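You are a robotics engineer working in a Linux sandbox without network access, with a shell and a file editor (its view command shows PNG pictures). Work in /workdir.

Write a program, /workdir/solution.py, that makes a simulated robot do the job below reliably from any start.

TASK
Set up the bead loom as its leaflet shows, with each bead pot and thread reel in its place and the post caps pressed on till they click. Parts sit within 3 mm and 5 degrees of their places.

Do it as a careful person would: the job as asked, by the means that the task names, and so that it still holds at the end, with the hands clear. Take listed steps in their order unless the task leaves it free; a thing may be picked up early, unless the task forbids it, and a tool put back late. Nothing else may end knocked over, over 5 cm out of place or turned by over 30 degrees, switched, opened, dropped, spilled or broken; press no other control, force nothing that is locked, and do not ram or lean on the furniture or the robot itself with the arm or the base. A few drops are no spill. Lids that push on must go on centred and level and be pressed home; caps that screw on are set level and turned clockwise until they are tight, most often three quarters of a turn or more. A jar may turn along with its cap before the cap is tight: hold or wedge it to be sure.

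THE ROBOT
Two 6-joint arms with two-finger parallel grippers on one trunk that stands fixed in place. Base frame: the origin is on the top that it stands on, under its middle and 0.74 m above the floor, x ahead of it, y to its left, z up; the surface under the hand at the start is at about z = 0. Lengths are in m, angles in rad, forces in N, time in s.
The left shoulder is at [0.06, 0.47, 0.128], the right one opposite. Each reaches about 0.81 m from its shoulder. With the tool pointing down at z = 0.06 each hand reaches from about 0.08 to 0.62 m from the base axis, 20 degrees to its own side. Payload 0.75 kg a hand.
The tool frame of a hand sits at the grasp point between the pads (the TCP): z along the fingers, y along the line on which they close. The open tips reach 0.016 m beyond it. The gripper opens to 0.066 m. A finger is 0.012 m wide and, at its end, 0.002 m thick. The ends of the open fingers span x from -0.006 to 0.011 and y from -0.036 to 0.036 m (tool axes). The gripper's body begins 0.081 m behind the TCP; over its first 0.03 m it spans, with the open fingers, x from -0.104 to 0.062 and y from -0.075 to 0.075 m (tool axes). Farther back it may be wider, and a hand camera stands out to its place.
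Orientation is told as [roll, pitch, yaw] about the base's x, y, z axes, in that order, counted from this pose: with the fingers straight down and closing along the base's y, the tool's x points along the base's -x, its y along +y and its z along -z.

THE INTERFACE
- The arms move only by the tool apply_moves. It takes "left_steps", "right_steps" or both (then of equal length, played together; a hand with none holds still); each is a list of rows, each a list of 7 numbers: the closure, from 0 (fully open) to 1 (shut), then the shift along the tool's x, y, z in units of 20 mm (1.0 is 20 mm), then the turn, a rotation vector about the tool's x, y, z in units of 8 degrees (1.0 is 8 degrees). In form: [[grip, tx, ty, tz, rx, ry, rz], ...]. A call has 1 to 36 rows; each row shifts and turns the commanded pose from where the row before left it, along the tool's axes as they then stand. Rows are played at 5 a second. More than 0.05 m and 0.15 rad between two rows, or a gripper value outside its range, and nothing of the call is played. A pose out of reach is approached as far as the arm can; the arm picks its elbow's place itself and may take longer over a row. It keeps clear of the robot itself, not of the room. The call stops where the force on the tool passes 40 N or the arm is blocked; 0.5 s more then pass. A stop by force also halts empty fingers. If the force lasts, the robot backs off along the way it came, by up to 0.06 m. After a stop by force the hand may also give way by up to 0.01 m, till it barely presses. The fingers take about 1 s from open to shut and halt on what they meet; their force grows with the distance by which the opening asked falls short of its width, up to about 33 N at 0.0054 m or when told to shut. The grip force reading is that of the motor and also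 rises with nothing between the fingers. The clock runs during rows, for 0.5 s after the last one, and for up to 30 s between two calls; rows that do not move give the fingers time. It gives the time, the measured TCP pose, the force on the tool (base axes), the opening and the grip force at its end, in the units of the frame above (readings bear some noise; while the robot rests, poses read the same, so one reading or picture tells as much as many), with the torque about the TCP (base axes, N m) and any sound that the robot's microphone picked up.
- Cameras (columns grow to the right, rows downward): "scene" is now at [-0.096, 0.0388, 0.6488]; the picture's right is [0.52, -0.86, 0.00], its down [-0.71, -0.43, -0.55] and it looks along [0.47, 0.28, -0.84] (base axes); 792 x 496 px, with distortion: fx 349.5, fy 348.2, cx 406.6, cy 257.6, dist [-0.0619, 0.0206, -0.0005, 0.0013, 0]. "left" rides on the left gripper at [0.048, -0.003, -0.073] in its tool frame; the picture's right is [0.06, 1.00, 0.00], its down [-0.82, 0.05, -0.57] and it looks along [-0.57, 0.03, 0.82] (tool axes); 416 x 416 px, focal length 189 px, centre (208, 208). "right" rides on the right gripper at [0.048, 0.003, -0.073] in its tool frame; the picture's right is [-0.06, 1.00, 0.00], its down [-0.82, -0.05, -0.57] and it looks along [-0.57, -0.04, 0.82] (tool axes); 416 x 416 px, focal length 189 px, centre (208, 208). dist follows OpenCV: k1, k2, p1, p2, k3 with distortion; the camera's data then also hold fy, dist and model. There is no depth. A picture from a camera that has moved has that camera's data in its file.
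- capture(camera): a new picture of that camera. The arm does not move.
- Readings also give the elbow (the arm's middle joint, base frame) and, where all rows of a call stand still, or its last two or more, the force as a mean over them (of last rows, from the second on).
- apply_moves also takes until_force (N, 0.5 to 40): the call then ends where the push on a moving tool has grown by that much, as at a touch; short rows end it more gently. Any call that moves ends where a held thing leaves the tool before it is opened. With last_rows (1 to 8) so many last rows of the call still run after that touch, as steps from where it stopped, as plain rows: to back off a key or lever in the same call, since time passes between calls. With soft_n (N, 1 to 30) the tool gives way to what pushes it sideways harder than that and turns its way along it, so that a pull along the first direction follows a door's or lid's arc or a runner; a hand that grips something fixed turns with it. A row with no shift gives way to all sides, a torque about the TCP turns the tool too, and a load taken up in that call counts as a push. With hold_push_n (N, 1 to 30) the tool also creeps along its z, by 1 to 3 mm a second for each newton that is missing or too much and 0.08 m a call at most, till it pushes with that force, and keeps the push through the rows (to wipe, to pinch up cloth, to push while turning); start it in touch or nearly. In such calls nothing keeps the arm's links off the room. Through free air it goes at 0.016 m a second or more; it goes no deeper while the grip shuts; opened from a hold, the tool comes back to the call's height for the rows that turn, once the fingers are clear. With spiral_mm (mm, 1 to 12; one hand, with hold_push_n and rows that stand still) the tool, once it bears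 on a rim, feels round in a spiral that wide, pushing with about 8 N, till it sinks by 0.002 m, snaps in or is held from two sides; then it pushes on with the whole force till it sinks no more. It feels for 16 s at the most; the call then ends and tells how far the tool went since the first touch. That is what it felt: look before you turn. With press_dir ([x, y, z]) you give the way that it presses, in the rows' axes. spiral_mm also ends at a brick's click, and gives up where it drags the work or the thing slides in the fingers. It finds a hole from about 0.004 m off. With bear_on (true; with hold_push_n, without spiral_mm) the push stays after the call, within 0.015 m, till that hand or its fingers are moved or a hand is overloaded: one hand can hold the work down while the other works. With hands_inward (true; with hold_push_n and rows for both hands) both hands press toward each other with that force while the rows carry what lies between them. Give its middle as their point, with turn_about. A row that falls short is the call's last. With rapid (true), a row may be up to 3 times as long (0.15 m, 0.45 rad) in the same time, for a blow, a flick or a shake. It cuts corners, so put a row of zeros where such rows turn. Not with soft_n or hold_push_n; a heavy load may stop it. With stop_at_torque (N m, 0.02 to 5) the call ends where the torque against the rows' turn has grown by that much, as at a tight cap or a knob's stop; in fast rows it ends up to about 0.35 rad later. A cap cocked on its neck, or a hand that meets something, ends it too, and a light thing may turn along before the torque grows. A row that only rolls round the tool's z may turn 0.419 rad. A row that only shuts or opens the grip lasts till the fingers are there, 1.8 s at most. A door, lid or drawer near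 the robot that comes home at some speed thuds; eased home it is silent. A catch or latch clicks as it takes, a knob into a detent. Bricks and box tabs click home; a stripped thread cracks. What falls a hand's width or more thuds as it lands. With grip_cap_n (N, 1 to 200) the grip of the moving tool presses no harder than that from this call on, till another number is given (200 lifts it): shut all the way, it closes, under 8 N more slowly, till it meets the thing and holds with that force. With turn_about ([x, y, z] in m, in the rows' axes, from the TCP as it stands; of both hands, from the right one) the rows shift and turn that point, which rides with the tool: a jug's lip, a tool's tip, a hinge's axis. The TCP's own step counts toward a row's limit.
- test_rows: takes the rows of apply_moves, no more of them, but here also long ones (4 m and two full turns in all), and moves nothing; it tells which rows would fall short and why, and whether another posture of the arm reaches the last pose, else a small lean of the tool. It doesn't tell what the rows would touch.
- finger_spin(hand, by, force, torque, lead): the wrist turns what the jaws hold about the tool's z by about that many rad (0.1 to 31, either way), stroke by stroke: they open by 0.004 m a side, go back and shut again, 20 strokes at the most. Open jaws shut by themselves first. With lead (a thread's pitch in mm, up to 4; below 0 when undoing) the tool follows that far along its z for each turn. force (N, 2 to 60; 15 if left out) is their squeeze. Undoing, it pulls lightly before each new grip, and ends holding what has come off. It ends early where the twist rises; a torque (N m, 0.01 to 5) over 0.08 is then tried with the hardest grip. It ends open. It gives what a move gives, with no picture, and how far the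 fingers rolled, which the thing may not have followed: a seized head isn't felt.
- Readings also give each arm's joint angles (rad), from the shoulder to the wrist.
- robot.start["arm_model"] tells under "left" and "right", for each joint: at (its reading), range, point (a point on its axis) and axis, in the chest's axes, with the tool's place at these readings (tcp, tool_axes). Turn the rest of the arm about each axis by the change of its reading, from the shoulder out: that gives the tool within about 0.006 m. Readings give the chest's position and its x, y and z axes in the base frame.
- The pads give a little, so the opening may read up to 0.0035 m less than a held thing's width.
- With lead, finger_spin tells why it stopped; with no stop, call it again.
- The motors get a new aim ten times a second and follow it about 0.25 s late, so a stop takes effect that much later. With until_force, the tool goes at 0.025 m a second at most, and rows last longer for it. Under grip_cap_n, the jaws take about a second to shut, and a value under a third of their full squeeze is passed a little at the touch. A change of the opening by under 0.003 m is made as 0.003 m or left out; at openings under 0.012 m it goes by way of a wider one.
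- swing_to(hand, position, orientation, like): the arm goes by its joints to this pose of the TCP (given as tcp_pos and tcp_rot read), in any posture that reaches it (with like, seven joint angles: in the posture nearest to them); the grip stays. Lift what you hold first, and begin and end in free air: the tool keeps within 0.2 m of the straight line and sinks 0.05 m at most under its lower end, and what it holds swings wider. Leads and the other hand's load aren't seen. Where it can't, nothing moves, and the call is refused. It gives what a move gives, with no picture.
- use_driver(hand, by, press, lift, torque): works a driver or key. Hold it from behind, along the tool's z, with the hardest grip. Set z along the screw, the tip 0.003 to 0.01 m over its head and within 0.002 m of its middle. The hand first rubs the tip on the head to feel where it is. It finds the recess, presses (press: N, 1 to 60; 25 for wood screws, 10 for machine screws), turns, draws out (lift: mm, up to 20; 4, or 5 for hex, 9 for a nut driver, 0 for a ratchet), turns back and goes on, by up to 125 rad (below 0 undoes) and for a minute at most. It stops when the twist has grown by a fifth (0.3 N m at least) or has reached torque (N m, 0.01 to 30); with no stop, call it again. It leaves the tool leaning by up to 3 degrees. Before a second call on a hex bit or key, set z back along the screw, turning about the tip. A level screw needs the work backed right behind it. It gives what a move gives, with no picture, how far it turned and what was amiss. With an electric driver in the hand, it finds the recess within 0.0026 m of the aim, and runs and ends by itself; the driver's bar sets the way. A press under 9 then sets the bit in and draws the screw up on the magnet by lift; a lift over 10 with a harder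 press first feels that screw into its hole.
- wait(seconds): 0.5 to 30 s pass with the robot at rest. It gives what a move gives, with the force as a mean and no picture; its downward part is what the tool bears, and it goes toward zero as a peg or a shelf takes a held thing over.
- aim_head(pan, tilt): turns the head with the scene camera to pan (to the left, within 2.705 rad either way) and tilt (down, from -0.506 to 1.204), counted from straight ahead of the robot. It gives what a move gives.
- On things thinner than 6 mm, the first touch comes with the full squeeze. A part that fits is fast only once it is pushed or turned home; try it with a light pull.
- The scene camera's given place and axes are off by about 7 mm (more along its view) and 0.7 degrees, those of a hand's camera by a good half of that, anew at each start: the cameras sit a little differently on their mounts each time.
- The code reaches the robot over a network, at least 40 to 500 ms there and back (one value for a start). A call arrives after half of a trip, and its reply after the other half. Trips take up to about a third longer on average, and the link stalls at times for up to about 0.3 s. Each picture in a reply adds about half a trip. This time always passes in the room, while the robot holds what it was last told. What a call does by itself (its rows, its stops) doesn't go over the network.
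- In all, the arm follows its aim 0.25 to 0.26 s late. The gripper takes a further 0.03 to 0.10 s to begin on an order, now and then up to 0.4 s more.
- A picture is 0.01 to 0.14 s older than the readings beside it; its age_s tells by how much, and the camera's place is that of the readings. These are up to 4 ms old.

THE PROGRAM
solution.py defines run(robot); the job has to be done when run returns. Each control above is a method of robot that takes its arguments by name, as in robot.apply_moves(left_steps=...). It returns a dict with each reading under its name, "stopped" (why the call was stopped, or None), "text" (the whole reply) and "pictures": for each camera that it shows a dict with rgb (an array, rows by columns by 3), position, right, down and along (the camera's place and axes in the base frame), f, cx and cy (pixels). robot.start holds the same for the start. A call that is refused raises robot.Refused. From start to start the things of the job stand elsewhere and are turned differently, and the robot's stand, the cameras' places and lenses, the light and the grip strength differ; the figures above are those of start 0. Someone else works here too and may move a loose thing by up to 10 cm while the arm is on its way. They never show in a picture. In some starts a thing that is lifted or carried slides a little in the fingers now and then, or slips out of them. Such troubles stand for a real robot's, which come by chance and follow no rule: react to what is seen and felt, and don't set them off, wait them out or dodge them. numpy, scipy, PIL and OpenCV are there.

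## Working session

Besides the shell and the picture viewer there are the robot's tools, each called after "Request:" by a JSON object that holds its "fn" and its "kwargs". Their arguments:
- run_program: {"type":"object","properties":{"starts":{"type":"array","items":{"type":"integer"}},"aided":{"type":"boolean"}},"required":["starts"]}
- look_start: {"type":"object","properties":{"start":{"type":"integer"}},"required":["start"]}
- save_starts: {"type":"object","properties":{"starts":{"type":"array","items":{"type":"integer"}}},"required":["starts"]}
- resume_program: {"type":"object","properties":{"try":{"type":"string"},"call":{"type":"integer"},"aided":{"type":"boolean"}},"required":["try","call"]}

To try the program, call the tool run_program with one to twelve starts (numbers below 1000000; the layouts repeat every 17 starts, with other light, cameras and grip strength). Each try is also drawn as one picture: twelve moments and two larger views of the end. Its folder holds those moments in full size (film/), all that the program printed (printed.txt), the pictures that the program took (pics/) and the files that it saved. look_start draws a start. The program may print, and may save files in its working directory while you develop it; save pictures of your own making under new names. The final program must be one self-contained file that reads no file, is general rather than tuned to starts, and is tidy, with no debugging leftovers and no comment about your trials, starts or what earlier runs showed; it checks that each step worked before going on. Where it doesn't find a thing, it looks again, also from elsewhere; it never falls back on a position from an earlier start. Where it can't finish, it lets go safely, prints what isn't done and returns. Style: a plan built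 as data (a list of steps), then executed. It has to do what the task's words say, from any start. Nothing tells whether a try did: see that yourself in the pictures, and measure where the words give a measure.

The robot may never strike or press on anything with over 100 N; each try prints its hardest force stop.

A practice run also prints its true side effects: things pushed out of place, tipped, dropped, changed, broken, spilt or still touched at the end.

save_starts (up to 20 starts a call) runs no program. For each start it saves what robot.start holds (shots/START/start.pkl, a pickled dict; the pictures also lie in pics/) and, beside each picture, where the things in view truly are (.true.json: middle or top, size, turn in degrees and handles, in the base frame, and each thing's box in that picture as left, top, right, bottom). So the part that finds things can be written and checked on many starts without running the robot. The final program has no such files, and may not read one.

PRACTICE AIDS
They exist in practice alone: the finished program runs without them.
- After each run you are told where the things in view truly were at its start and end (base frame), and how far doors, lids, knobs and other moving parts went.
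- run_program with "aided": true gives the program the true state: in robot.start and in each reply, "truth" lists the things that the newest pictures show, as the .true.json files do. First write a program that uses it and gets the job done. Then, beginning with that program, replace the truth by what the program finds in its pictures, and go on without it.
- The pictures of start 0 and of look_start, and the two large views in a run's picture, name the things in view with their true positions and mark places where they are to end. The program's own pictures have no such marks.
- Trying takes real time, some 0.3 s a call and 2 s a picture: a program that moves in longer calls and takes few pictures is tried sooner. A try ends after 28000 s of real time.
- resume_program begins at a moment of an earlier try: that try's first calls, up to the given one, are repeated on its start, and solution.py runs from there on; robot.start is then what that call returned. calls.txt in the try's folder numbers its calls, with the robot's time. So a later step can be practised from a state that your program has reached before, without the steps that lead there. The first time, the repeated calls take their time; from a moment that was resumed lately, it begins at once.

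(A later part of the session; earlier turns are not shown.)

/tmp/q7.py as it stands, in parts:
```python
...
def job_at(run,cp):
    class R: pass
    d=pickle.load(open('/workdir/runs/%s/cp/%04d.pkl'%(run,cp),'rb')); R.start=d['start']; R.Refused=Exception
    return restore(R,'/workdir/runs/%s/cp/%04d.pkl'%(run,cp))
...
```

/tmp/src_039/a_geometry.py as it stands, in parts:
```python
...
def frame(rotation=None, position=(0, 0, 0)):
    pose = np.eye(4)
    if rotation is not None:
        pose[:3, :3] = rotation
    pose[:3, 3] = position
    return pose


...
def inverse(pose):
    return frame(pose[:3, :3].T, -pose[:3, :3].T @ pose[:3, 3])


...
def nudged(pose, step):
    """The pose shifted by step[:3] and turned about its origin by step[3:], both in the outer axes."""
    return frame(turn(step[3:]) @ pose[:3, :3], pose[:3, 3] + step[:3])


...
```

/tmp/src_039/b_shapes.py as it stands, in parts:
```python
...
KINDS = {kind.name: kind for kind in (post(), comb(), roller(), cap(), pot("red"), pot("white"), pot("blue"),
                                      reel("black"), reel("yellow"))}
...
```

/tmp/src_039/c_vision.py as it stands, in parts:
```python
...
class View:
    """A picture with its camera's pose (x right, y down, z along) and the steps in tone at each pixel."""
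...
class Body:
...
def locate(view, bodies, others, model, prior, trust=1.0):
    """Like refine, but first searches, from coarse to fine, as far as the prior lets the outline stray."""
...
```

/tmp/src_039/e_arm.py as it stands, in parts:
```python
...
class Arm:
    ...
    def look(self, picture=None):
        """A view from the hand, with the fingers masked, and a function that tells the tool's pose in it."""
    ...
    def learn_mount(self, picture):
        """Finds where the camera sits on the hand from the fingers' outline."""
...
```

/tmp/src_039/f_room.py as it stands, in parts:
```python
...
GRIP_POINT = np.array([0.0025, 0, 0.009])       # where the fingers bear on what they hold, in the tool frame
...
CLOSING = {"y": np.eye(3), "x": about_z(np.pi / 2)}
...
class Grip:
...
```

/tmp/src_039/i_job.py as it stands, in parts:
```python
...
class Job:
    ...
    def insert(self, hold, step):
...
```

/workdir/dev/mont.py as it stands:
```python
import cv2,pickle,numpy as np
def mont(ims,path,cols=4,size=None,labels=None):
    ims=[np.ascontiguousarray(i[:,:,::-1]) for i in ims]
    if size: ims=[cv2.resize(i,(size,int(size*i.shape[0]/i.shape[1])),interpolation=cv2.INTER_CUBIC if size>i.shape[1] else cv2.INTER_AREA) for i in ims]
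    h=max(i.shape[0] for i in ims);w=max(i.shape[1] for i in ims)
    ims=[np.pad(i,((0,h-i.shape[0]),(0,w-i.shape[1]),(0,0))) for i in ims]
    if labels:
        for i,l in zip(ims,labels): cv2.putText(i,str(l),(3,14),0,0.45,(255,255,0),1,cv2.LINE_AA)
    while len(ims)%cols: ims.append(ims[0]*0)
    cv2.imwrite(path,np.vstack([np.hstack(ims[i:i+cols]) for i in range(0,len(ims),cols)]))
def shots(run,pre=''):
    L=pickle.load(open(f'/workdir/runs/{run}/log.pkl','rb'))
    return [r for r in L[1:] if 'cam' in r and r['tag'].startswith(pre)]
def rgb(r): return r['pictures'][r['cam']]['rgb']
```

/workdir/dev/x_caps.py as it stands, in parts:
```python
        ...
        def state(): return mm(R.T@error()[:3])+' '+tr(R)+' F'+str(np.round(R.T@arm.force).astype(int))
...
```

Request:
{"fn": "run_program", "kwargs": {"starts": [144,145,146,147,148,149,150,151]}}

```text
start 144: the program ran to its end; ended at 1278 s after 675 calls; force stops 0; side effects: none; picture: runs/039_start144/film.png
truly, at the start (base frame, m): loom base middle [0.26, 0.123, 0.024], turned -91.0 degrees; slotted post middle [0.557, 0.397, 0.032], turned 88.0 degrees; slotted post middle [0.025, 0.197, 0.032], turned -170.0 degrees; slotted post middle [0.093, 0.321, 0.032], turned 108.0 degrees; slotted post middle [0.326, 0.34, 0.032], turned -32.0 degrees; warp roller middle [0.442, 0.201, 0.012], turned -4.0 degrees; warp comb middle [0.245, 0.492, 0.03], turned 42.0 degrees; warp roller middle [0.367, -0.01, 0.012], turned 0.0 degrees; warp comb middle [0.342, 0.497, 0.03], turned 138.0 degrees; red bead pot middle [0.18, -0.181, 0.014], turned -119.0 degrees; white bead pot middle [0.39, -0.165, 0.014], turned -160.0 degrees; blue bead pot middle [0.447, -0.018, 0.014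], turned -171.0 degrees; black thread reel middle [0.13, -0.007, 0.019], turned 14.0 degrees; yellow thread reel middle [0.383, 0.364, 0.019], turned -100.0 degrees; post cap middle [0.478, -0.139, 0.008], turned -102.0 degrees; post cap middle [0.154, -0.095, 0.008], turned 43.0 degrees
truly, at the end (base frame, m): loom base middle [0.26, 0.122, 0.024], turned -91.0 degrees; slotted post middle [0.31, 0.266, 0.051], turned 89.0 degrees; slotted post middle [0.211, -0.022, 0.051], turned -91.0 degrees; slotted post middle [0.303, -0.024, 0.051], turned -91.0 degrees; slotted post middle [0.218, 0.268, 0.051], turned -91.0 degrees; warp roller middle [0.263, 0.267, 0.061], turned 89.0 degrees; warp comb middle [0.258, 0.02, 0.049], turned -91.0 degrees; warp roller middle [0.257, -0.023, 0.061], turned 89.0 degrees; warp comb middle [0.262, 0.224, 0.049], turned 89.0 degrees; red bead pot middle [0.235, 0.179, 0.033], turned -156.0 degrees; white bead pot middle [0.234, 0.123, 0.033], turned 18.0 degrees; blue bead pot middle [0.233, 0.066, 0.033], turned 166.0 degrees; black thread reel middle [0.297, 0.156, 0.038], turned 120.0 degrees; yellow thread reel middle [0.295, 0.087, 0.038], turned -135.0 degrees; post cap middle [0.218, 0.268, 0.083], turned -91.0 degrees; post cap middle [0.31, 0.266, 0.084], turned -91.0 degrees
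The loom is set up.

start 145: the program ran to its end; ended at 974 s after 562 calls; force stops 0; side effects: none; picture: runs/039_start145/film.png
truly, at the start (base frame, m): loom base middle [0.286, 0.142, 0.024], turned -92.0 degrees; slotted post middle [0.073, 0.16, 0.032], turned -41.0 degrees; slotted post middle [0.136, 0.061, 0.032], turned -28.0 degrees; slotted post middle [0.324, 0.417, 0.032], turned -147.0 degrees; slotted post middle [0.186, 0.434, 0.032], turned 89.0 degrees; warp roller middle [0.394, 0.229, 0.012], turned 5.0 degrees; warp comb middle [0.431, 0.37, 0.03], turned -152.0 degrees; warp roller middle [0.392, 0.025, 0.012], turned 3.0 degrees; warp comb middle [0.382, 0.508, 0.03], turned -148.0 degrees; red bead pot middle [0.34, -0.1, 0.014], turned -58.0 degrees; white bead pot middle [0.371, -0.176, 0.014], turned 100.0 degrees; blue bead pot middle [0.459, -0.1, 0.014], turned -5.0 degrees; black thread reel middle [0.451, 0.016, 0.019], turned -62.0 degrees; yellow thread reel middle [0.456, 0.152, 0.019], turned -20.0 degrees; post cap middle [0.159, 0.179, 0.008], turned 63.0 degrees; post cap middle [0.049, -0.092, 0.008], turned 168.0 degrees
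truly, at the end (base frame, m): loom base middle [0.286, 0.14, 0.024], turned -91.0 degrees; slotted post middle [0.236, -0.004, 0.051], turned 89.0 degrees; slotted post middle [0.336, 0.284, 0.051], turned -92.0 degrees; slotted post middle [0.244, 0.286, 0.051], turned 89.0 degrees; slotted post middle [0.328, -0.006, 0.051], turned -91.0 degrees; warp roller middle [0.29, 0.285, 0.061], turned 89.0 degrees; warp comb middle [0.288, 0.242, 0.049], turned -91.0 degrees; warp roller middle [0.283, -0.005, 0.061], turned 89.0 degrees; warp comb middle [0.283, 0.038, 0.049], turned -92.0 degrees; red bead pot middle [0.262, 0.197, 0.033], turned -39.0 degrees; white bead pot middle [0.26, 0.141, 0.033], turned -87.0 degrees; blue bead pot middle [0.258, 0.085, 0.033], turned 29.0 degrees; black thread reel middle [0.323, 0.174, 0.038], turned -65.0 degrees; yellow thread reel middle [0.321, 0.104, 0.038], turned -40.0 degrees; post cap middle [0.244, 0.286, 0.083], turned 89.0 degrees; post cap middle [0.336, 0.284, 0.083], turned 88.0 degrees
The loom is set up.

start 146: the program ran to its end; ended at 876 s after 533 calls; force stops 0; side effects: none; picture: runs/039_start146/film.png
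truly, at the start (base frame, m): loom base middle [0.267, 0.113, 0.024], turned -90.0 degrees; slotted post middle [0.305, 0.389, 0.032], turned -150.0 degrees; slotted post middle [0.096, 0.303, 0.032], turned -122.0 degrees; slotted post middle [0.407, 0.376, 0.032], turned 120.0 degrees; slotted post middle [0.225, 0.366, 0.032], turned -3.0 degrees; warp roller middle [0.409, 0.243, 0.012], turned 32.0 degrees; warp comb middle [0.294, 0.501, 0.03], turned 91.0 degrees; warp roller middle [0.389, 0.08, 0.012], turned -2.0 degrees; warp comb middle [0.468, 0.489, 0.03], turned 68.0 degrees; red bead pot middle [0.486, -0.173, 0.014], turned -139.0 degrees; white bead pot middle [0.278, -0.126, 0.014], turned -28.0 degrees; blue bead pot middle [0.071, -0.12, 0.014], turned -165.0 degrees; black thread reel middle [0.422, -0.099, 0.019], turned -76.0 degrees; yellow thread reel middle [0.142, 0.169, 0.019], turned -153.0 degrees; post cap middle [0.455, 0.056, 0.008], turned 1.0 degrees; post cap middle [0.219, -0.204, 0.008], turned -149.0 degrees
truly, at the end (base frame, m): loom base middle [0.267, 0.114, 0.024], turned -89.0 degrees; slotted post middle [0.311, 0.26, 0.051], turned 91.0 degrees; slotted post middle [0.315, -0.03, 0.051], turned -90.0 degrees; slotted post middle [0.219, 0.259, 0.051], turned 90.0 degrees; slotted post middle [0.223, -0.031, 0.051], turned -89.0 degrees; warp roller middle [0.266, 0.259, 0.061], turned 91.0 degrees; warp comb middle [0.265, 0.216, 0.049], turned 91.0 degrees; warp roller middle [0.268, -0.03, 0.061], turned -89.0 degrees; warp comb middle [0.268, 0.012, 0.049], turned 90.0 degrees; red bead pot middle [0.24, 0.17, 0.033], turned -12.0 degrees; white bead pot middle [0.241, 0.114, 0.033], turned 27.0 degrees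; blue bead pot middle [0.242, 0.058, 0.033], turned 143.0 degrees; black thread reel middle [0.302, 0.149, 0.038], turned 177.0 degrees; yellow thread reel middle [0.303, 0.08, 0.038], turned -45.0 degrees; post cap middle [0.219, 0.259, 0.083], turned 90.0 degrees; post cap middle [0.223, -0.031, 0.083], turned 91.0 degrees
The loom is set up.

start 147: the program ran to its end; ended at 1036 s after 553 calls; force stops 0; side effects: none; picture: runs/039_start147/film.png
truly, at the start (base frame, m): loom base middle [0.278, 0.084, 0.024], turned -86.0 degrees; slotted post middle [0.249, 0.463, 0.032], turned 111.0 degrees; slotted post middle [0.379, 0.335, 0.032], turned 120.0 degrees; slotted post middle [0.456, 0.306, 0.032], turned 52.0 degrees; slotted post middle [0.282, 0.391, 0.032], turned -152.0 degrees; warp roller middle [0.387, 0.221, 0.012], turned 0.0 degrees; warp comb middle [0.057, 0.28, 0.03], turned -130.0 degrees; warp roller middle [0.385, -0.015, 0.012], turned 0.0 degrees; warp comb middle [0.407, 0.394, 0.03], turned 83.0 degrees; red bead pot middle [0.16, -0.019, 0.014], turned -73.0 degrees; white bead pot middle [0.46, -0.102, 0.014], turned -30.0 degrees; blue bead pot middle [0.155, -0.215, 0.014], turned 73.0 degrees; black thread reel middle [0.451, 0.076, 0.019], turned 0.0 degrees; yellow thread reel middle [0.396, 0.109, 0.019], turned 168.0 degrees; post cap middle [0.343, -0.175, 0.008], turned 145.0 degrees; post cap middle [0.11, -0.124, 0.008], turned 11.0 degrees
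truly, at the end (base frame, m): loom base middle [0.276, 0.074, 0.024], turned -86.0 degrees; slotted post middle [0.311, 0.222, 0.051], turned 94.0 degrees; slotted post middle [0.219, 0.215, 0.051], turned 95.0 degrees; slotted post middle [0.242, -0.074, 0.051], turned -86.0 degrees; slotted post middle [0.334, -0.066, 0.051], turned -86.0 degrees; warp roller middle [0.267, 0.218, 0.061], turned 94.0 degrees; warp comb middle [0.284, -0.027, 0.049], turned -86.0 degrees; warp roller middle [0.287, -0.07, 0.061], turned 95.0 degrees; warp comb middle [0.269, 0.176, 0.049], turned 94.0 degrees; red bead pot middle [0.247, 0.129, 0.033], turned -141.0 degrees; white bead pot middle [0.251, 0.073, 0.033], turned 11.0 degrees; blue bead pot middle [0.255, 0.016, 0.033], turned 94.0 degrees; black thread reel middle [0.31, 0.112, 0.038], turned -14.0 degrees; yellow thread reel middle [0.315, 0.042, 0.038], turned 155.0 degrees; post cap middle [0.242, -0.074, 0.084], turned 94.0 degrees; post cap middle [0.334, -0.066, 0.083], turned -86.0 degrees
The loom is set up.

start 148: the program ran to its end; ended at 820 s after 520 calls; force stops 0; side effects: none; picture: runs/039_start148/film.png
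truly, at the start (base frame, m): loom base middle [0.27, 0.13, 0.024], turned -90.0 degrees; slotted post middle [0.308, 0.424, 0.032], turned 71.0 degrees; slotted post middle [0.147, 0.344, 0.032], turned 86.0 degrees; slotted post middle [0.351, 0.364, 0.032], turned -133.0 degrees; slotted post middle [0.366, 0.53, 0.032], turned -6.0 degrees; warp roller middle [0.44, 0.171, 0.012], turned 3.0 degrees; warp comb middle [0.213, 0.484, 0.03], turned 30.0 degrees; warp roller middle [0.411, -0.001, 0.012], turned -4.0 degrees; warp comb middle [0.42, 0.418, 0.03], turned 95.0 degrees; red bead pot middle [0.49, -0.207, 0.014], turned -108.0 degrees; white bead pot middle [0.098, -0.02, 0.014], turned 93.0 degrees; blue bead pot middle [0.26, -0.129, 0.014], turned -69.0 degrees; black thread reel middle [0.412, 0.293, 0.019], turned 112.0 degrees; yellow thread reel middle [0.414, 0.361, 0.019], turned 89.0 degrees; post cap middle [0.138, -0.094, 0.008], turned -70.0 degrees; post cap middle [0.148, 0.116, 0.008], turned -3.0 degrees
truly, at the end (base frame, m): loom base middle [0.27, 0.13, 0.024], turned -90.0 degrees; slotted post middle [0.224, -0.015, 0.051], turned -90.0 degrees; slotted post middle [0.316, -0.015, 0.051], turned -90.0 degrees; slotted post middle [0.316, 0.275, 0.051], turned 90.0 degrees; slotted post middle [0.224, 0.275, 0.051], turned -90.0 degrees; warp roller middle [0.27, 0.275, 0.061], turned 90.0 degrees; warp comb middle [0.27, 0.028, 0.049], turned 90.0 degrees; warp roller middle [0.271, -0.015, 0.061], turned 90.0 degrees; warp comb middle [0.27, 0.232, 0.049], turned 90.0 degrees; red bead pot middle [0.244, 0.186, 0.033], turned -146.0 degrees; white bead pot middle [0.244, 0.13, 0.033], turned 39.0 degrees; blue bead pot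 middle [0.244, 0.074, 0.033], turned -16.0 degrees; black thread reel middle [0.306, 0.165, 0.038], turned 93.0 degrees; yellow thread reel middle [0.306, 0.095, 0.038], turned 89.0 degrees; post cap middle [0.224, -0.015, 0.083], turned -90.0 degrees; post cap middle [0.224, 0.275, 0.083], turned 90.0 degrees
The loom is set up.

start 149: the program ran to its end; ended at 1478 s after 802 calls; force stops 0; side effects: none; picture: runs/039_start149/film.png
truly, at the start (base frame, m): loom base middle [0.279, 0.159, 0.024], turned -92.0 degrees; slotted post middle [0.476, 0.369, 0.032], turned 20.0 degrees; slotted post middle [0.026, 0.276, 0.032], turned -141.0 degrees; slotted post middle [0.06, 0.199, 0.032], turned -99.0 degrees; slotted post middle [0.314, 0.465, 0.032], turned 94.0 degrees; warp roller middle [0.425, 0.226, 0.012], turned -4.0 degrees; warp comb middle [0.252, 0.546, 0.03], turned -83.0 degrees; warp roller middle [0.385, 0.035, 0.012], turned 0.0 degrees; warp comb middle [0.434, 0.461, 0.03], turned -159.0 degrees; red bead pot middle [0.061, -0.111, 0.014], turned 28.0 degrees; white bead pot middle [0.263, -0.145, 0.014], turned 72.0 degrees; blue bead pot middle [0.344, -0.111, 0.014], turned 123.0 degrees; black thread reel middle [0.195, -0.048, 0.019], turned 27.0 degrees; yellow thread reel middle [0.43, 0.037, 0.019], turned 78.0 degrees; post cap middle [0.205, -0.108, 0.008], turned 4.0 degrees; post cap middle [0.416, -0.154, 0.008], turned -51.0 degrees
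truly, at the end (base frame, m): loom base middle [0.279, 0.161, 0.024], turned -92.0 degrees; slotted post middle [0.33, 0.304, 0.051], turned 88.0 degrees; slotted post middle [0.32, 0.015, 0.051], turned -93.0 degrees; slotted post middle [0.228, 0.018, 0.051], turned -92.0 degrees; slotted post middle [0.238, 0.307, 0.051], turned -92.0 degrees; warp roller middle [0.285, 0.306, 0.061], turned 88.0 degrees; warp comb middle [0.275, 0.059, 0.049], turned -92.0 degrees; warp roller middle [0.274, 0.016, 0.061], turned -92.0 degrees; warp comb middle [0.283, 0.263, 0.049], turned -93.0 degrees; red bead pot middle [0.255, 0.218, 0.033], turned -82.0 degrees; white bead pot middle [0.253, 0.161, 0.033], turned 53.0 degrees; blue bead pot middle [0.251, 0.107, 0.033], turned -168.0 degrees; black thread reel middle [0.316, 0.195, 0.038], turned -47.0 degrees; yellow thread reel middle [0.314, 0.125, 0.038], turned 43.0 degrees; post cap middle [0.33, 0.304, 0.083], turned 88.0 degrees; post cap middle [0.228, 0.018, 0.084], turned -92.0 degrees
Not done: cap at 145, 46 mm (no cap is in sight)

start 150: the program ran to its end; ended at 986 s after 575 calls; force stops 0; side effects: none; picture: runs/039_start150/film.png
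truly, at the start (base frame, m): loom base middle [0.29, 0.15, 0.024], turned -90.0 degrees; slotted post middle [0.178, 0.137, 0.032], turned 65.0 degrees; slotted post middle [0.329, 0.412, 0.032], turned 152.0 degrees; slotted post middle [0.148, 0.343, 0.032], turned -154.0 degrees; slotted post middle [0.443, 0.196, 0.032], turned -174.0 degrees; warp roller middle [0.389, 0.239, 0.012], turned -2.0 degrees; warp comb middle [0.042, 0.236, 0.03], turned 66.0 degrees; warp roller middle [0.401, -0.02, 0.012], turned -176.0 degrees; warp comb middle [0.397, 0.491, 0.03], turned 135.0 degrees; red bead pot middle [0.066, 0.093, 0.014], turned 115.0 degrees; white bead pot middle [0.409, -0.141, 0.014], turned -156.0 degrees; blue bead pot middle [0.322, -0.178, 0.014], turned 22.0 degrees; black thread reel middle [0.456, -0.031, 0.019], turned -170.0 degrees; yellow thread reel middle [0.44, 0.267, 0.019], turned 66.0 degrees; post cap middle [0.133, 0.067, 0.008], turned -94.0 degrees; post cap middle [0.233, -0.112, 0.008], turned -55.0 degrees
truly, at the end (base frame, m): loom base middle [0.29, 0.151, 0.024], turned -90.0 degrees; slotted post middle [0.245, 0.006, 0.051], turned 90.0 degrees; slotted post middle [0.245, 0.296, 0.051], turned 90.0 degrees; slotted post middle [0.336, 0.006, 0.051], turned -90.0 degrees; slotted post middle [0.337, 0.295, 0.051], turned 90.0 degrees; warp roller middle [0.291, 0.296, 0.061], turned 90.0 degrees; warp comb middle [0.29, 0.048, 0.049], turned 90.0 degrees; warp roller middle [0.292, 0.006, 0.061], turned -90.0 degrees; warp comb middle [0.29, 0.253, 0.049], turned 90.0 degrees; red bead pot middle [0.265, 0.207, 0.033], turned 26.0 degrees; white bead pot middle [0.264, 0.151, 0.033], turned -12.0 degrees;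 blue bead pot middle [0.265, 0.095, 0.033], turned -140.0 degrees; black thread reel middle [0.326, 0.186, 0.038], turned 119.0 degrees; yellow thread reel middle [0.326, 0.116, 0.038], turned 13.0 degrees; post cap middle [0.336, 0.006, 0.083], turned -90.0 degrees; post cap middle [0.337, 0.295, 0.083], turned -90.0 degrees
The loom is set up.

start 151: the program ran to its end; ended at 1060 s after 586 calls; force stops 0; side effects: none; picture: runs/039_start151/film.png
truly, at the start (base frame, m): loom base middle [0.27, 0.13, 0.024], turned -90.0 degrees; slotted post middle [0.47, 0.376, 0.032], turned -115.0 degrees; slotted post middle [0.07, 0.318, 0.032], turned 47.0 degrees; slotted post middle [0.134, 0.185, 0.032], turned 67.0 degrees; slotted post middle [0.127, 0.302, 0.032], turned 50.0 degrees; warp roller middle [0.448, 0.176, 0.012], turned -7.0 degrees; warp comb middle [0.368, 0.459, 0.03], turned 117.0 degrees; warp roller middle [0.367, -0.02, 0.012], turned 2.0 degrees; warp comb middle [0.248, 0.527, 0.03], turned -35.0 degrees; red bead pot middle [0.361, -0.157, 0.014], turned -81.0 degrees; white bead pot middle [0.471, -0.199, 0.014], turned -155.0 degrees; blue bead pot middle [0.43, -0.117, 0.014], turned 162.0 degrees; black thread reel middle [0.132, 0.008, 0.019], turned 56.0 degrees; yellow thread reel middle [0.425, 0.296, 0.019], turned 95.0 degrees; post cap middle [0.462, -0.033, 0.008], turned -97.0 degrees; post cap middle [0.239, -0.213, 0.008], turned -36.0 degrees
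truly, at the end (base frame, m): loom base middle [0.271, 0.131, 0.024], turned -90.0 degrees; slotted post middle [0.225, 0.276, 0.051], turned 90.0 degrees; slotted post middle [0.316, -0.014, 0.051], turned -90.0 degrees; slotted post middle [0.317, 0.276, 0.051], turned -90.0 degrees; slotted post middle [0.224, -0.013, 0.051], turned 90.0 degrees; warp roller middle [0.272, 0.276, 0.061], turned 90.0 degrees; warp comb middle [0.271, 0.233, 0.049], turned 90.0 degrees; warp roller middle [0.271, -0.014, 0.061], turned 90.0 degrees; warp comb middle [0.27, 0.029, 0.049], turned -90.0 degrees; red bead pot middle [0.245, 0.188, 0.033], turned 46.0 degrees; white bead pot middle [0.245, 0.131, 0.033], turned 151.0 degrees; blue bead pot middle [0.245, 0.076, 0.033], turned -105.0 degrees; black thread reel middle [0.307, 0.166, 0.038], turned -160.0 degrees; yellow thread reel middle [0.307, 0.096, 0.038], turned 60.0 degrees; post cap middle [0.317, 0.276, 0.083], turned -90.0 degrees; post cap middle [0.316, -0.014, 0.083], turned -90.0 degrees
The loom is set up.
```

View /workdir/runs/039_start149/film.png

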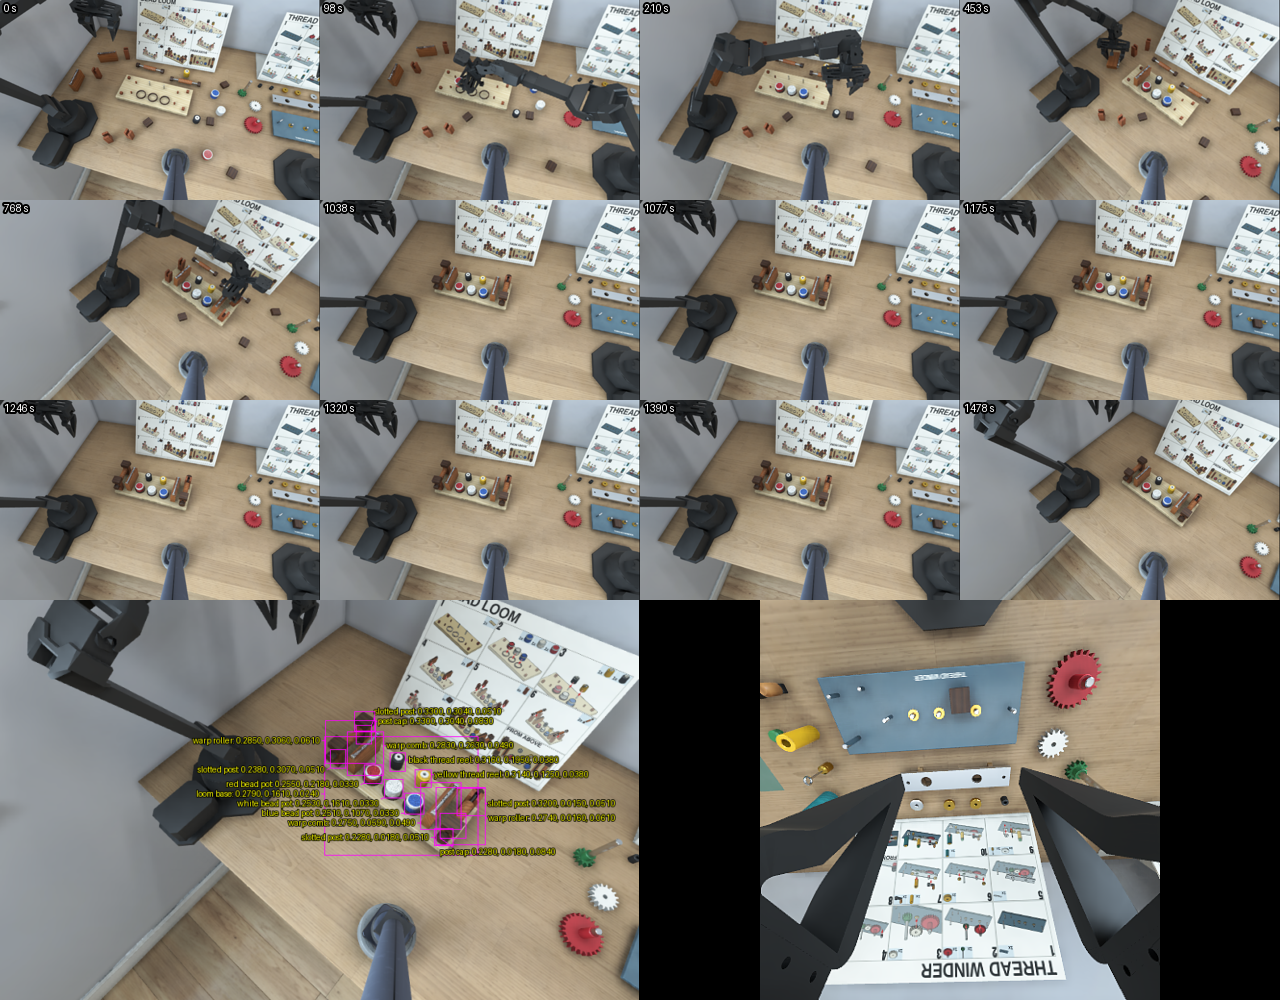

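```bash
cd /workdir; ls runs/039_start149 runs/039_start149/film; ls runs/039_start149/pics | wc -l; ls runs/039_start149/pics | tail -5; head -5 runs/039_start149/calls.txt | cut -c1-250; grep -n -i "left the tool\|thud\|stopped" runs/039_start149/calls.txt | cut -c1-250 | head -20
```

```text
runs/039_start149:
calls.txt
film
film.png
pics
printed.txt
solution.py

runs/039_start149/film:
00_0s.png
01_98s.png
02_210s.png
03_453s.png
04_768s.png
05_1038s.png
06_1077s.png
07_1175s.png
08_1246s.png
09_1320s.png
10_1390s.png
11_1478s.png
408
852_left.png
855_left.json
855_left.png
857_left.json
857_left.png
1 1.0 s swing_to
2 3.1 s apply_moves
3 4.0 s swing_to
4 5.7 s apply_moves
5 6.9 s aim_head
```

```bash
cd /workdir; awk '$2>960 && $2<1200' runs/039_start149/calls.txt | awk '{printf "%s:%s:%s ", $1,$2,substr($4,1,5)} END{print ""}'; ls runs/039_start149/pics | grep png | awk -F_ '$1>560' | tr '\n' ' '; cat runs/039_start149/pics/855_left.json; grep -n "def mont" -A14 dev/mont.py
```

```text
550:962.0:apply 551:965.0:apply 552:965.2:captu 553:967.2:apply 554:968.6:apply 555:968.8:captu 556:970.1:apply 557:971.2:apply 558:972.2:apply 559:973.3:apply 560:977.4:apply 561:978.7:apply 562:980.4:apply 563:987.3:apply 564:987.5:captu 565:989.2:apply 566:990.7:apply 567:990.9:captu 568:992.7:apply 569:994.4:apply 570:995.6:apply 571:997.4:apply 572:999.6:apply 573:1003.0:apply 574:1003.2:captu 575:1005.4:apply 576:1006.9:apply 577:1007.0:captu 578:1009.2:apply 579:1010.2:apply 580:1011.3:apply 581:1012.4:apply 582:1016.5:apply 583:1018.4:apply 584:1020.0:apply 585:1020.2:captu 586:1021.2:captu 587:1022.6:apply 588:1023.9:apply 589:1024.8:swing 590:1028.7:apply 591:1030.2:aim_h 592:1030.4:captu 593:1031.9:apply 594:1033.2:apply 595:1034.2:apply 596:1034.4:captu 597:1035.9:apply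 598:1037.2:apply 599:1038.3:apply 600:1038.4:captu 601:1039.9:apply 602:1041.2:apply 603:1042.3:apply 604:1042.5:captu 605:1044.0:apply 606:1045.2:apply 607:1046.3:apply 608:1046.5:captu 609:1048.0:apply 610:1049.3:apply 611:1050.3:apply 612:1051.5:apply 613:1052.7:apply 614:1053.8:apply 615:1054.0:captu 616:1055.5:apply 617:1056.8:apply 618:1057.9:apply 619:1059.0:apply 620:1060.4:apply 621:1061.5:apply 622:1061.6:captu 623:1063.1:apply 624:1064.5:apply 625:1065.8:apply 626:1067.0:apply 627:1068.2:apply 628:1069.3:apply 629:1069.5:captu 630:1070.9:apply 631:1072.2:apply 632:1073.3:apply 633:1074.4:apply 634:1075.7:apply 635:1076.7:apply 636:1076.9:captu 637:1078.3:apply 638:1080.0:apply 639:1081.1:apply 640:1082.2:apply 641:1083.5:apply 642:1084.6:apply 643:1084.8:captu 644:1086.2:apply 645:1087.5:apply 646:1088.6:apply 647:1089.5:apply 648:1091.6:apply 649:1091.8:captu 650:1095.7:apply 651:1095.8:captu 652:1099.4:apply 653:1099.5:captu 654:1103.5:apply 655:1104.8:apply 656:1105.7:apply 657:1109.2:apply 658:1109.3:captu 659:1111.4:aim_h 660:1111.7:captu 661:1114.0:aim_h 662:1114.2:captu 663:1114.9:captu 664:1115.5:captu 665:1118.7:apply 666:1118.9:captu 667:1123.5:apply 668:1123.7:captu 669:1130.4:apply 670:1130.6:captu 671:1137.5:apply 672:1137.7:captu 673:1144.9:apply 674:1145.0:captu 675:1150.0:apply 676:1153.7:apply 677:1153.9:captu 678:1159.4:apply 679:1159.6:captu 680:1165.9:apply 681:1166.0:captu 682:1169.2:apply 683:1173.3:apply 684:1174.7:aim_h 685:1174.9:captu 686:1176.9:aim_h 687:1177.1:captu 688:1179.4:aim_h 689:1179.5:captu 690:1180.2:captu 691:1180.8:captu 692:1185.0:apply 693:1185.2:captu 694:1192.3:apply 695:1192.5:captu 696:1198.2:apply 697:1198.4:captu 
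561_left.png 564_left.png 571_left.png 574_left.png 583_left.png 594_right.png 597_right.png 604_right.png 607_right.png 616_right.png 619_right.png 627_right.png 630_right.png 638_right.png 639_right.png 645_scene.png 649_scene.png 653_scene.png 657_scene.png 661_scene.png 668_scene.png 675_scene.png 682_scene.png 689_scene.png 696_scene.png 702_left.png 704_left.png 706_left.png 711_scene.png 713_scene.png 715_scene.png 716_left.png 717_right.png 719_left.png 721_left.png 723_left.png 725_left.png 727_left.png 730_right.png 732_right.png 734_right.png 739_scene.png 741_scene.png 743_scene.png 744_left.png 745_right.png 747_left.png 749_left.png 751_left.png 753_left.png 755_left.png 758_right.png 760_right.png 762_right.png 767_scene.png 769_scene.png 771_scene.png 772_left.png 773_right.png 775_left.png 777_left.png 779_left.png 781_left.png 784_right.png 786_right.png 788_right.png 791_left.png 796_scene.png 798_scene.png 800_scene.png 801_left.png 802_right.png 804_left.png 806_left.png 808_left.png 810_left.png 813_right.png 815_right.png 818_left.png 820_left.png 824_scene.png 826_scene.png 828_scene.png 829_left.png 830_right.png 832_left.png 834_left.png 836_left.png 839_right.png 841_right.png 843_right.png 846_left.png 848_left.png 852_left.png 855_left.png 857_left.png {"position": [0.2666, 0.2523, 0.2289], "right": [0.9878, 0.1553, -0.0127], "down": [0.1305, -0.7801, 0.6119], "along": [0.0851, -0.606, -0.7909], "f": 189.1, "cx": 208.0, "cy": 208.0, "age_s": 0.1}2:def mont(ims,path,cols=4,size=None,labels=None):
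3-    ims=[np.ascontiguousarray(i[:,:,::-1]) for i in ims]
4-    if size: ims=[cv2.resize(i,(size,int(size*i.shape[0]/i.shape[1])),interpolation=cv2.INTER_CUBIC if size>i.shape[1] else cv2.INTER_AREA) for i in ims]
5-    h=max(i.shape[0] for i in ims);w=max(i.shape[1] for i in ims)
6-    ims=[np.pad(i,((0,h-i.shape[0]),(0,w-i.shape[1]),(0,0))) for i in ims]
7-    if labels:
8-        for i,l in zip(ims,labels): cv2.putText(i,str(l),(3,14),0,0.45,(255,255,0),1,cv2.LINE_AA)
9-    while len(ims)%cols: ims.append(ims[0]*0)
10-    cv2.imwrite(path,np.vstack([np.hstack(ims[i:i+cols]) for i in range(0,len(ims),cols)]))
11-def shots(run,pre=''):
12-    L=pickle.load(open(f'/workdir/runs/{run}/log.pkl','rb'))
13-    return [r for r in L[1:] if 'cam' in r and r['tag'].startswith(pre)]
14-def rgb(r): return r['pictures'][r['cam']]['rgb']
```

```bash
cd /workdir; cat > /tmp/pm.py <<'E'
import sys,glob,cv2; sys.path.insert(0,'/workdir/dev')
from mont import mont
run=sys.argv[3]; ims=[];L=[]
for n in sys.argv[4].split(','):
    f=glob.glob('/workdir/runs/%s/pics/%03d_*.png'%(run,int(n)))[0]; ims.append(cv2.imread(f)[:,:,::-1]); L.append(f.split('/')[-1])
mont(ims,'/workdir/tmp/a.png',int(sys.argv[1]),int(sys.argv[2]),L)
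E
python3 /tmp/pm.py 4 400 039_start149 616,619,627,630,638,639,645,696,702,704,706,717
```

```text
(no output)
```

View /workdir/tmp/a.png

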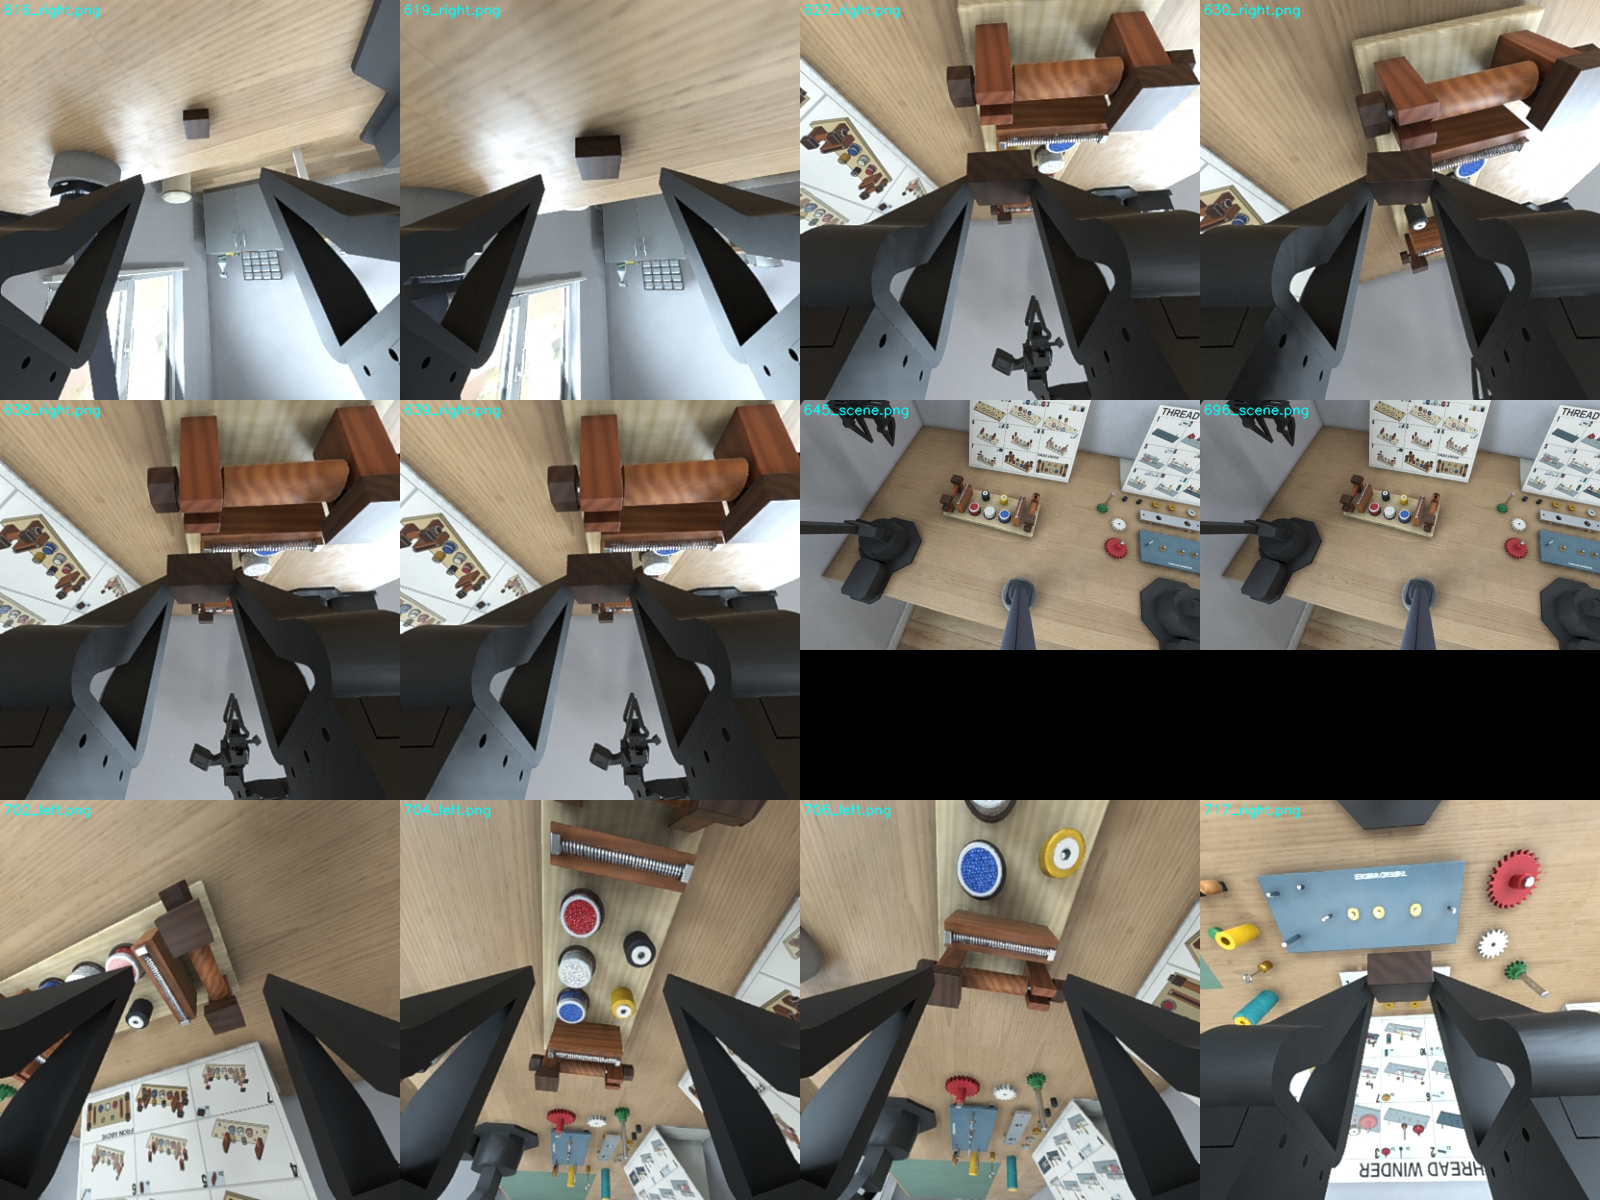

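```bash
cd /workdir; cat > /tmp/q11.py <<'E'
exec(open('/tmp/q7.py').read().split("if __name__")[0])
import json
job=job_at('038_start140',sorted(int(os.path.basename(f)[:4]) for f in glob.glob('/workdir/runs/038_start140/cp/*'))[-3]); b=job.bench; arm=b.arms[1]
def pic(n):
    f=glob.glob('/workdir/runs/039_start149/pics/%03d_*.png'%n)[0]; d=json.load(open(f[:-3]+'json')); d['rgb']=cv2.imread(f)[:,:,::-1].copy(); return d
b.calibration.state[:]=0; b.calibration.spread=np.diag(b.calibration.first)
arm.reply=dict(arm.reply); arm.reply['right_width']=0.066
d=json.load(open(sorted(glob.glob('/workdir/runs/039_start149/pics/*_right.json'))[0])); print(sorted(glob.glob('/workdir/runs/039_start149/pics/*_right.json'))[0])
arm.learn_mount(pic(616))
print(mm(b.calibration['right','mount']))
for n in (616,619,627,630,638,639,717):
    v=View(pic(n)); T=v.told_pose@inverse(arm.told_mount); print(n,mm(T[:3,3]),'lean %.0f'%np.degrees(np.arccos(-T[2,2])),T[:3,2].round(2),'x',T[:3,0].round(2))
arm.reply['right_width']=0.0331
ims=[]
for n in (627,630,638,639,717):
    view,tool=arm.look(pic(n)); tool=tool(); res=[]
    for lean in np.radians(np.arange(-72,73,6)):
        g=Grip(KINDS['cap'],CLOSING['x'],0.0335,np.array([0,0,0.0025]),lean,0); P=inverse(g.tool()); pivot=frame(None,GRIP_POINT)
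        ih=lambda values: pivot@nudged(np.eye(4),values)@inverse(pivot)@P
        fit=locate(view,[Body(g.kind,tool@P)],[],lambda values:(view.pose,[tool@ih(values)]),[0.002,0.0004,0.002,0.01,0.04,0.01],0.15)
        Q=ih(fit.values); res.append((round(float(fit.support[0]),2),round(np.degrees(lean)),round(np.degrees(np.arccos(-Q[2,2]))),mm(Q[:3,3])))
    print(n,sorted(res,reverse=True)[:5])
E
python3 /tmp/q11.py
```

```text
/workdir/runs/039_start149/pics/000_right.json
[3.8 -0.3 -1.6 | 0.0 0.1 -0.0]
616 [103.5 -242.4 140.6] lean 36 [-0.55  0.22 -0.8 ] x [ 0.74 -0.31 -0.59]
619 [44.9 -218.2 51.2] lean 36 [-0.55  0.22 -0.81] x [ 0.74 -0.31 -0.59]
627 [319.1 13.4 148.1] lean 37 [ 0.02  0.6  -0.8 ] x [-0.08 -0.8  -0.6 ]
630 [339.5 30.4 118.0] lean 26 [-0.2   0.39 -0.9 ] x [-0.19 -0.91 -0.36]
638 [321.6 18.1 134.3] lean 39 [ 0.04  0.63 -0.77] x [-0.06 -0.77 -0.63]
639 [321.7 18.1 135.0] lean 39 [ 0.04  0.63 -0.77] x [-0.06 -0.77 -0.63]
717 [268.3 -465.7 269.7] lean 1 [ 0.01  0.01 -1.  ] x [-1.    0.03 -0.01]
627 [(0.73, 42, 42, '[2.8 -0.0 11.9]'), (0.68, 36, 36, '[3.1 -0.0 11.5]'), (0.67, -60, 59, '[9.0 0.0 11.8]'), (0.64, 30, 30, '[3.5 0.0 12.0]'), (0.63, 48, 48, '[2.7 -0.0 11.8]')]
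630 [(0.53, 54, 54, '[2.9 -0.1 11.1]'), (0.45, -66, 67, '[3.3 -0.0 8.9]'), (0.44, 48, 48, '[2.8 -0.1 11.5]'), (0.44, -30, 30, '[4.2 -0.0 11.2]'), (0.43, 42, 42, '[2.8 -0.0 11.7]')]
638 [(0.74, 36, 36, '[2.1 -0.0 11.7]'), (0.72, 30, 30, '[2.4 -0.0 12.1]'), (0.67, 24, 24, '[3.0 0.0 12.2]'), (0.65, 42, 42, '[1.9 -0.0 11.2]'), (0.6, 60, 60, '[2.1 0.0 10.7]')]
639 [(0.78, 36, 36, '[2.0 -0.0 12.0]'), (0.74, 30, 30, '[2.4 -0.0 12.3]'), (0.67, 24, 24, '[3.0 0.0 12.5]'), (0.62, 42, 42, '[1.9 -0.0 11.2]'), (0.58, 48, 48, '[1.9 -0.0 10.9]')]
717 [(0.66, -36, 37, '[4.4 0.0 11.3]'), (0.63, -60, 59, '[8.6 -0.0 11.7]'), (0.56, 60, 60, '[2.7 -0.0 10.9]'), (0.55, 48, 48, '[2.3 -0.1 11.2]'), (0.5, 66, 65, '[1.2 0.0 10.9]')]
```

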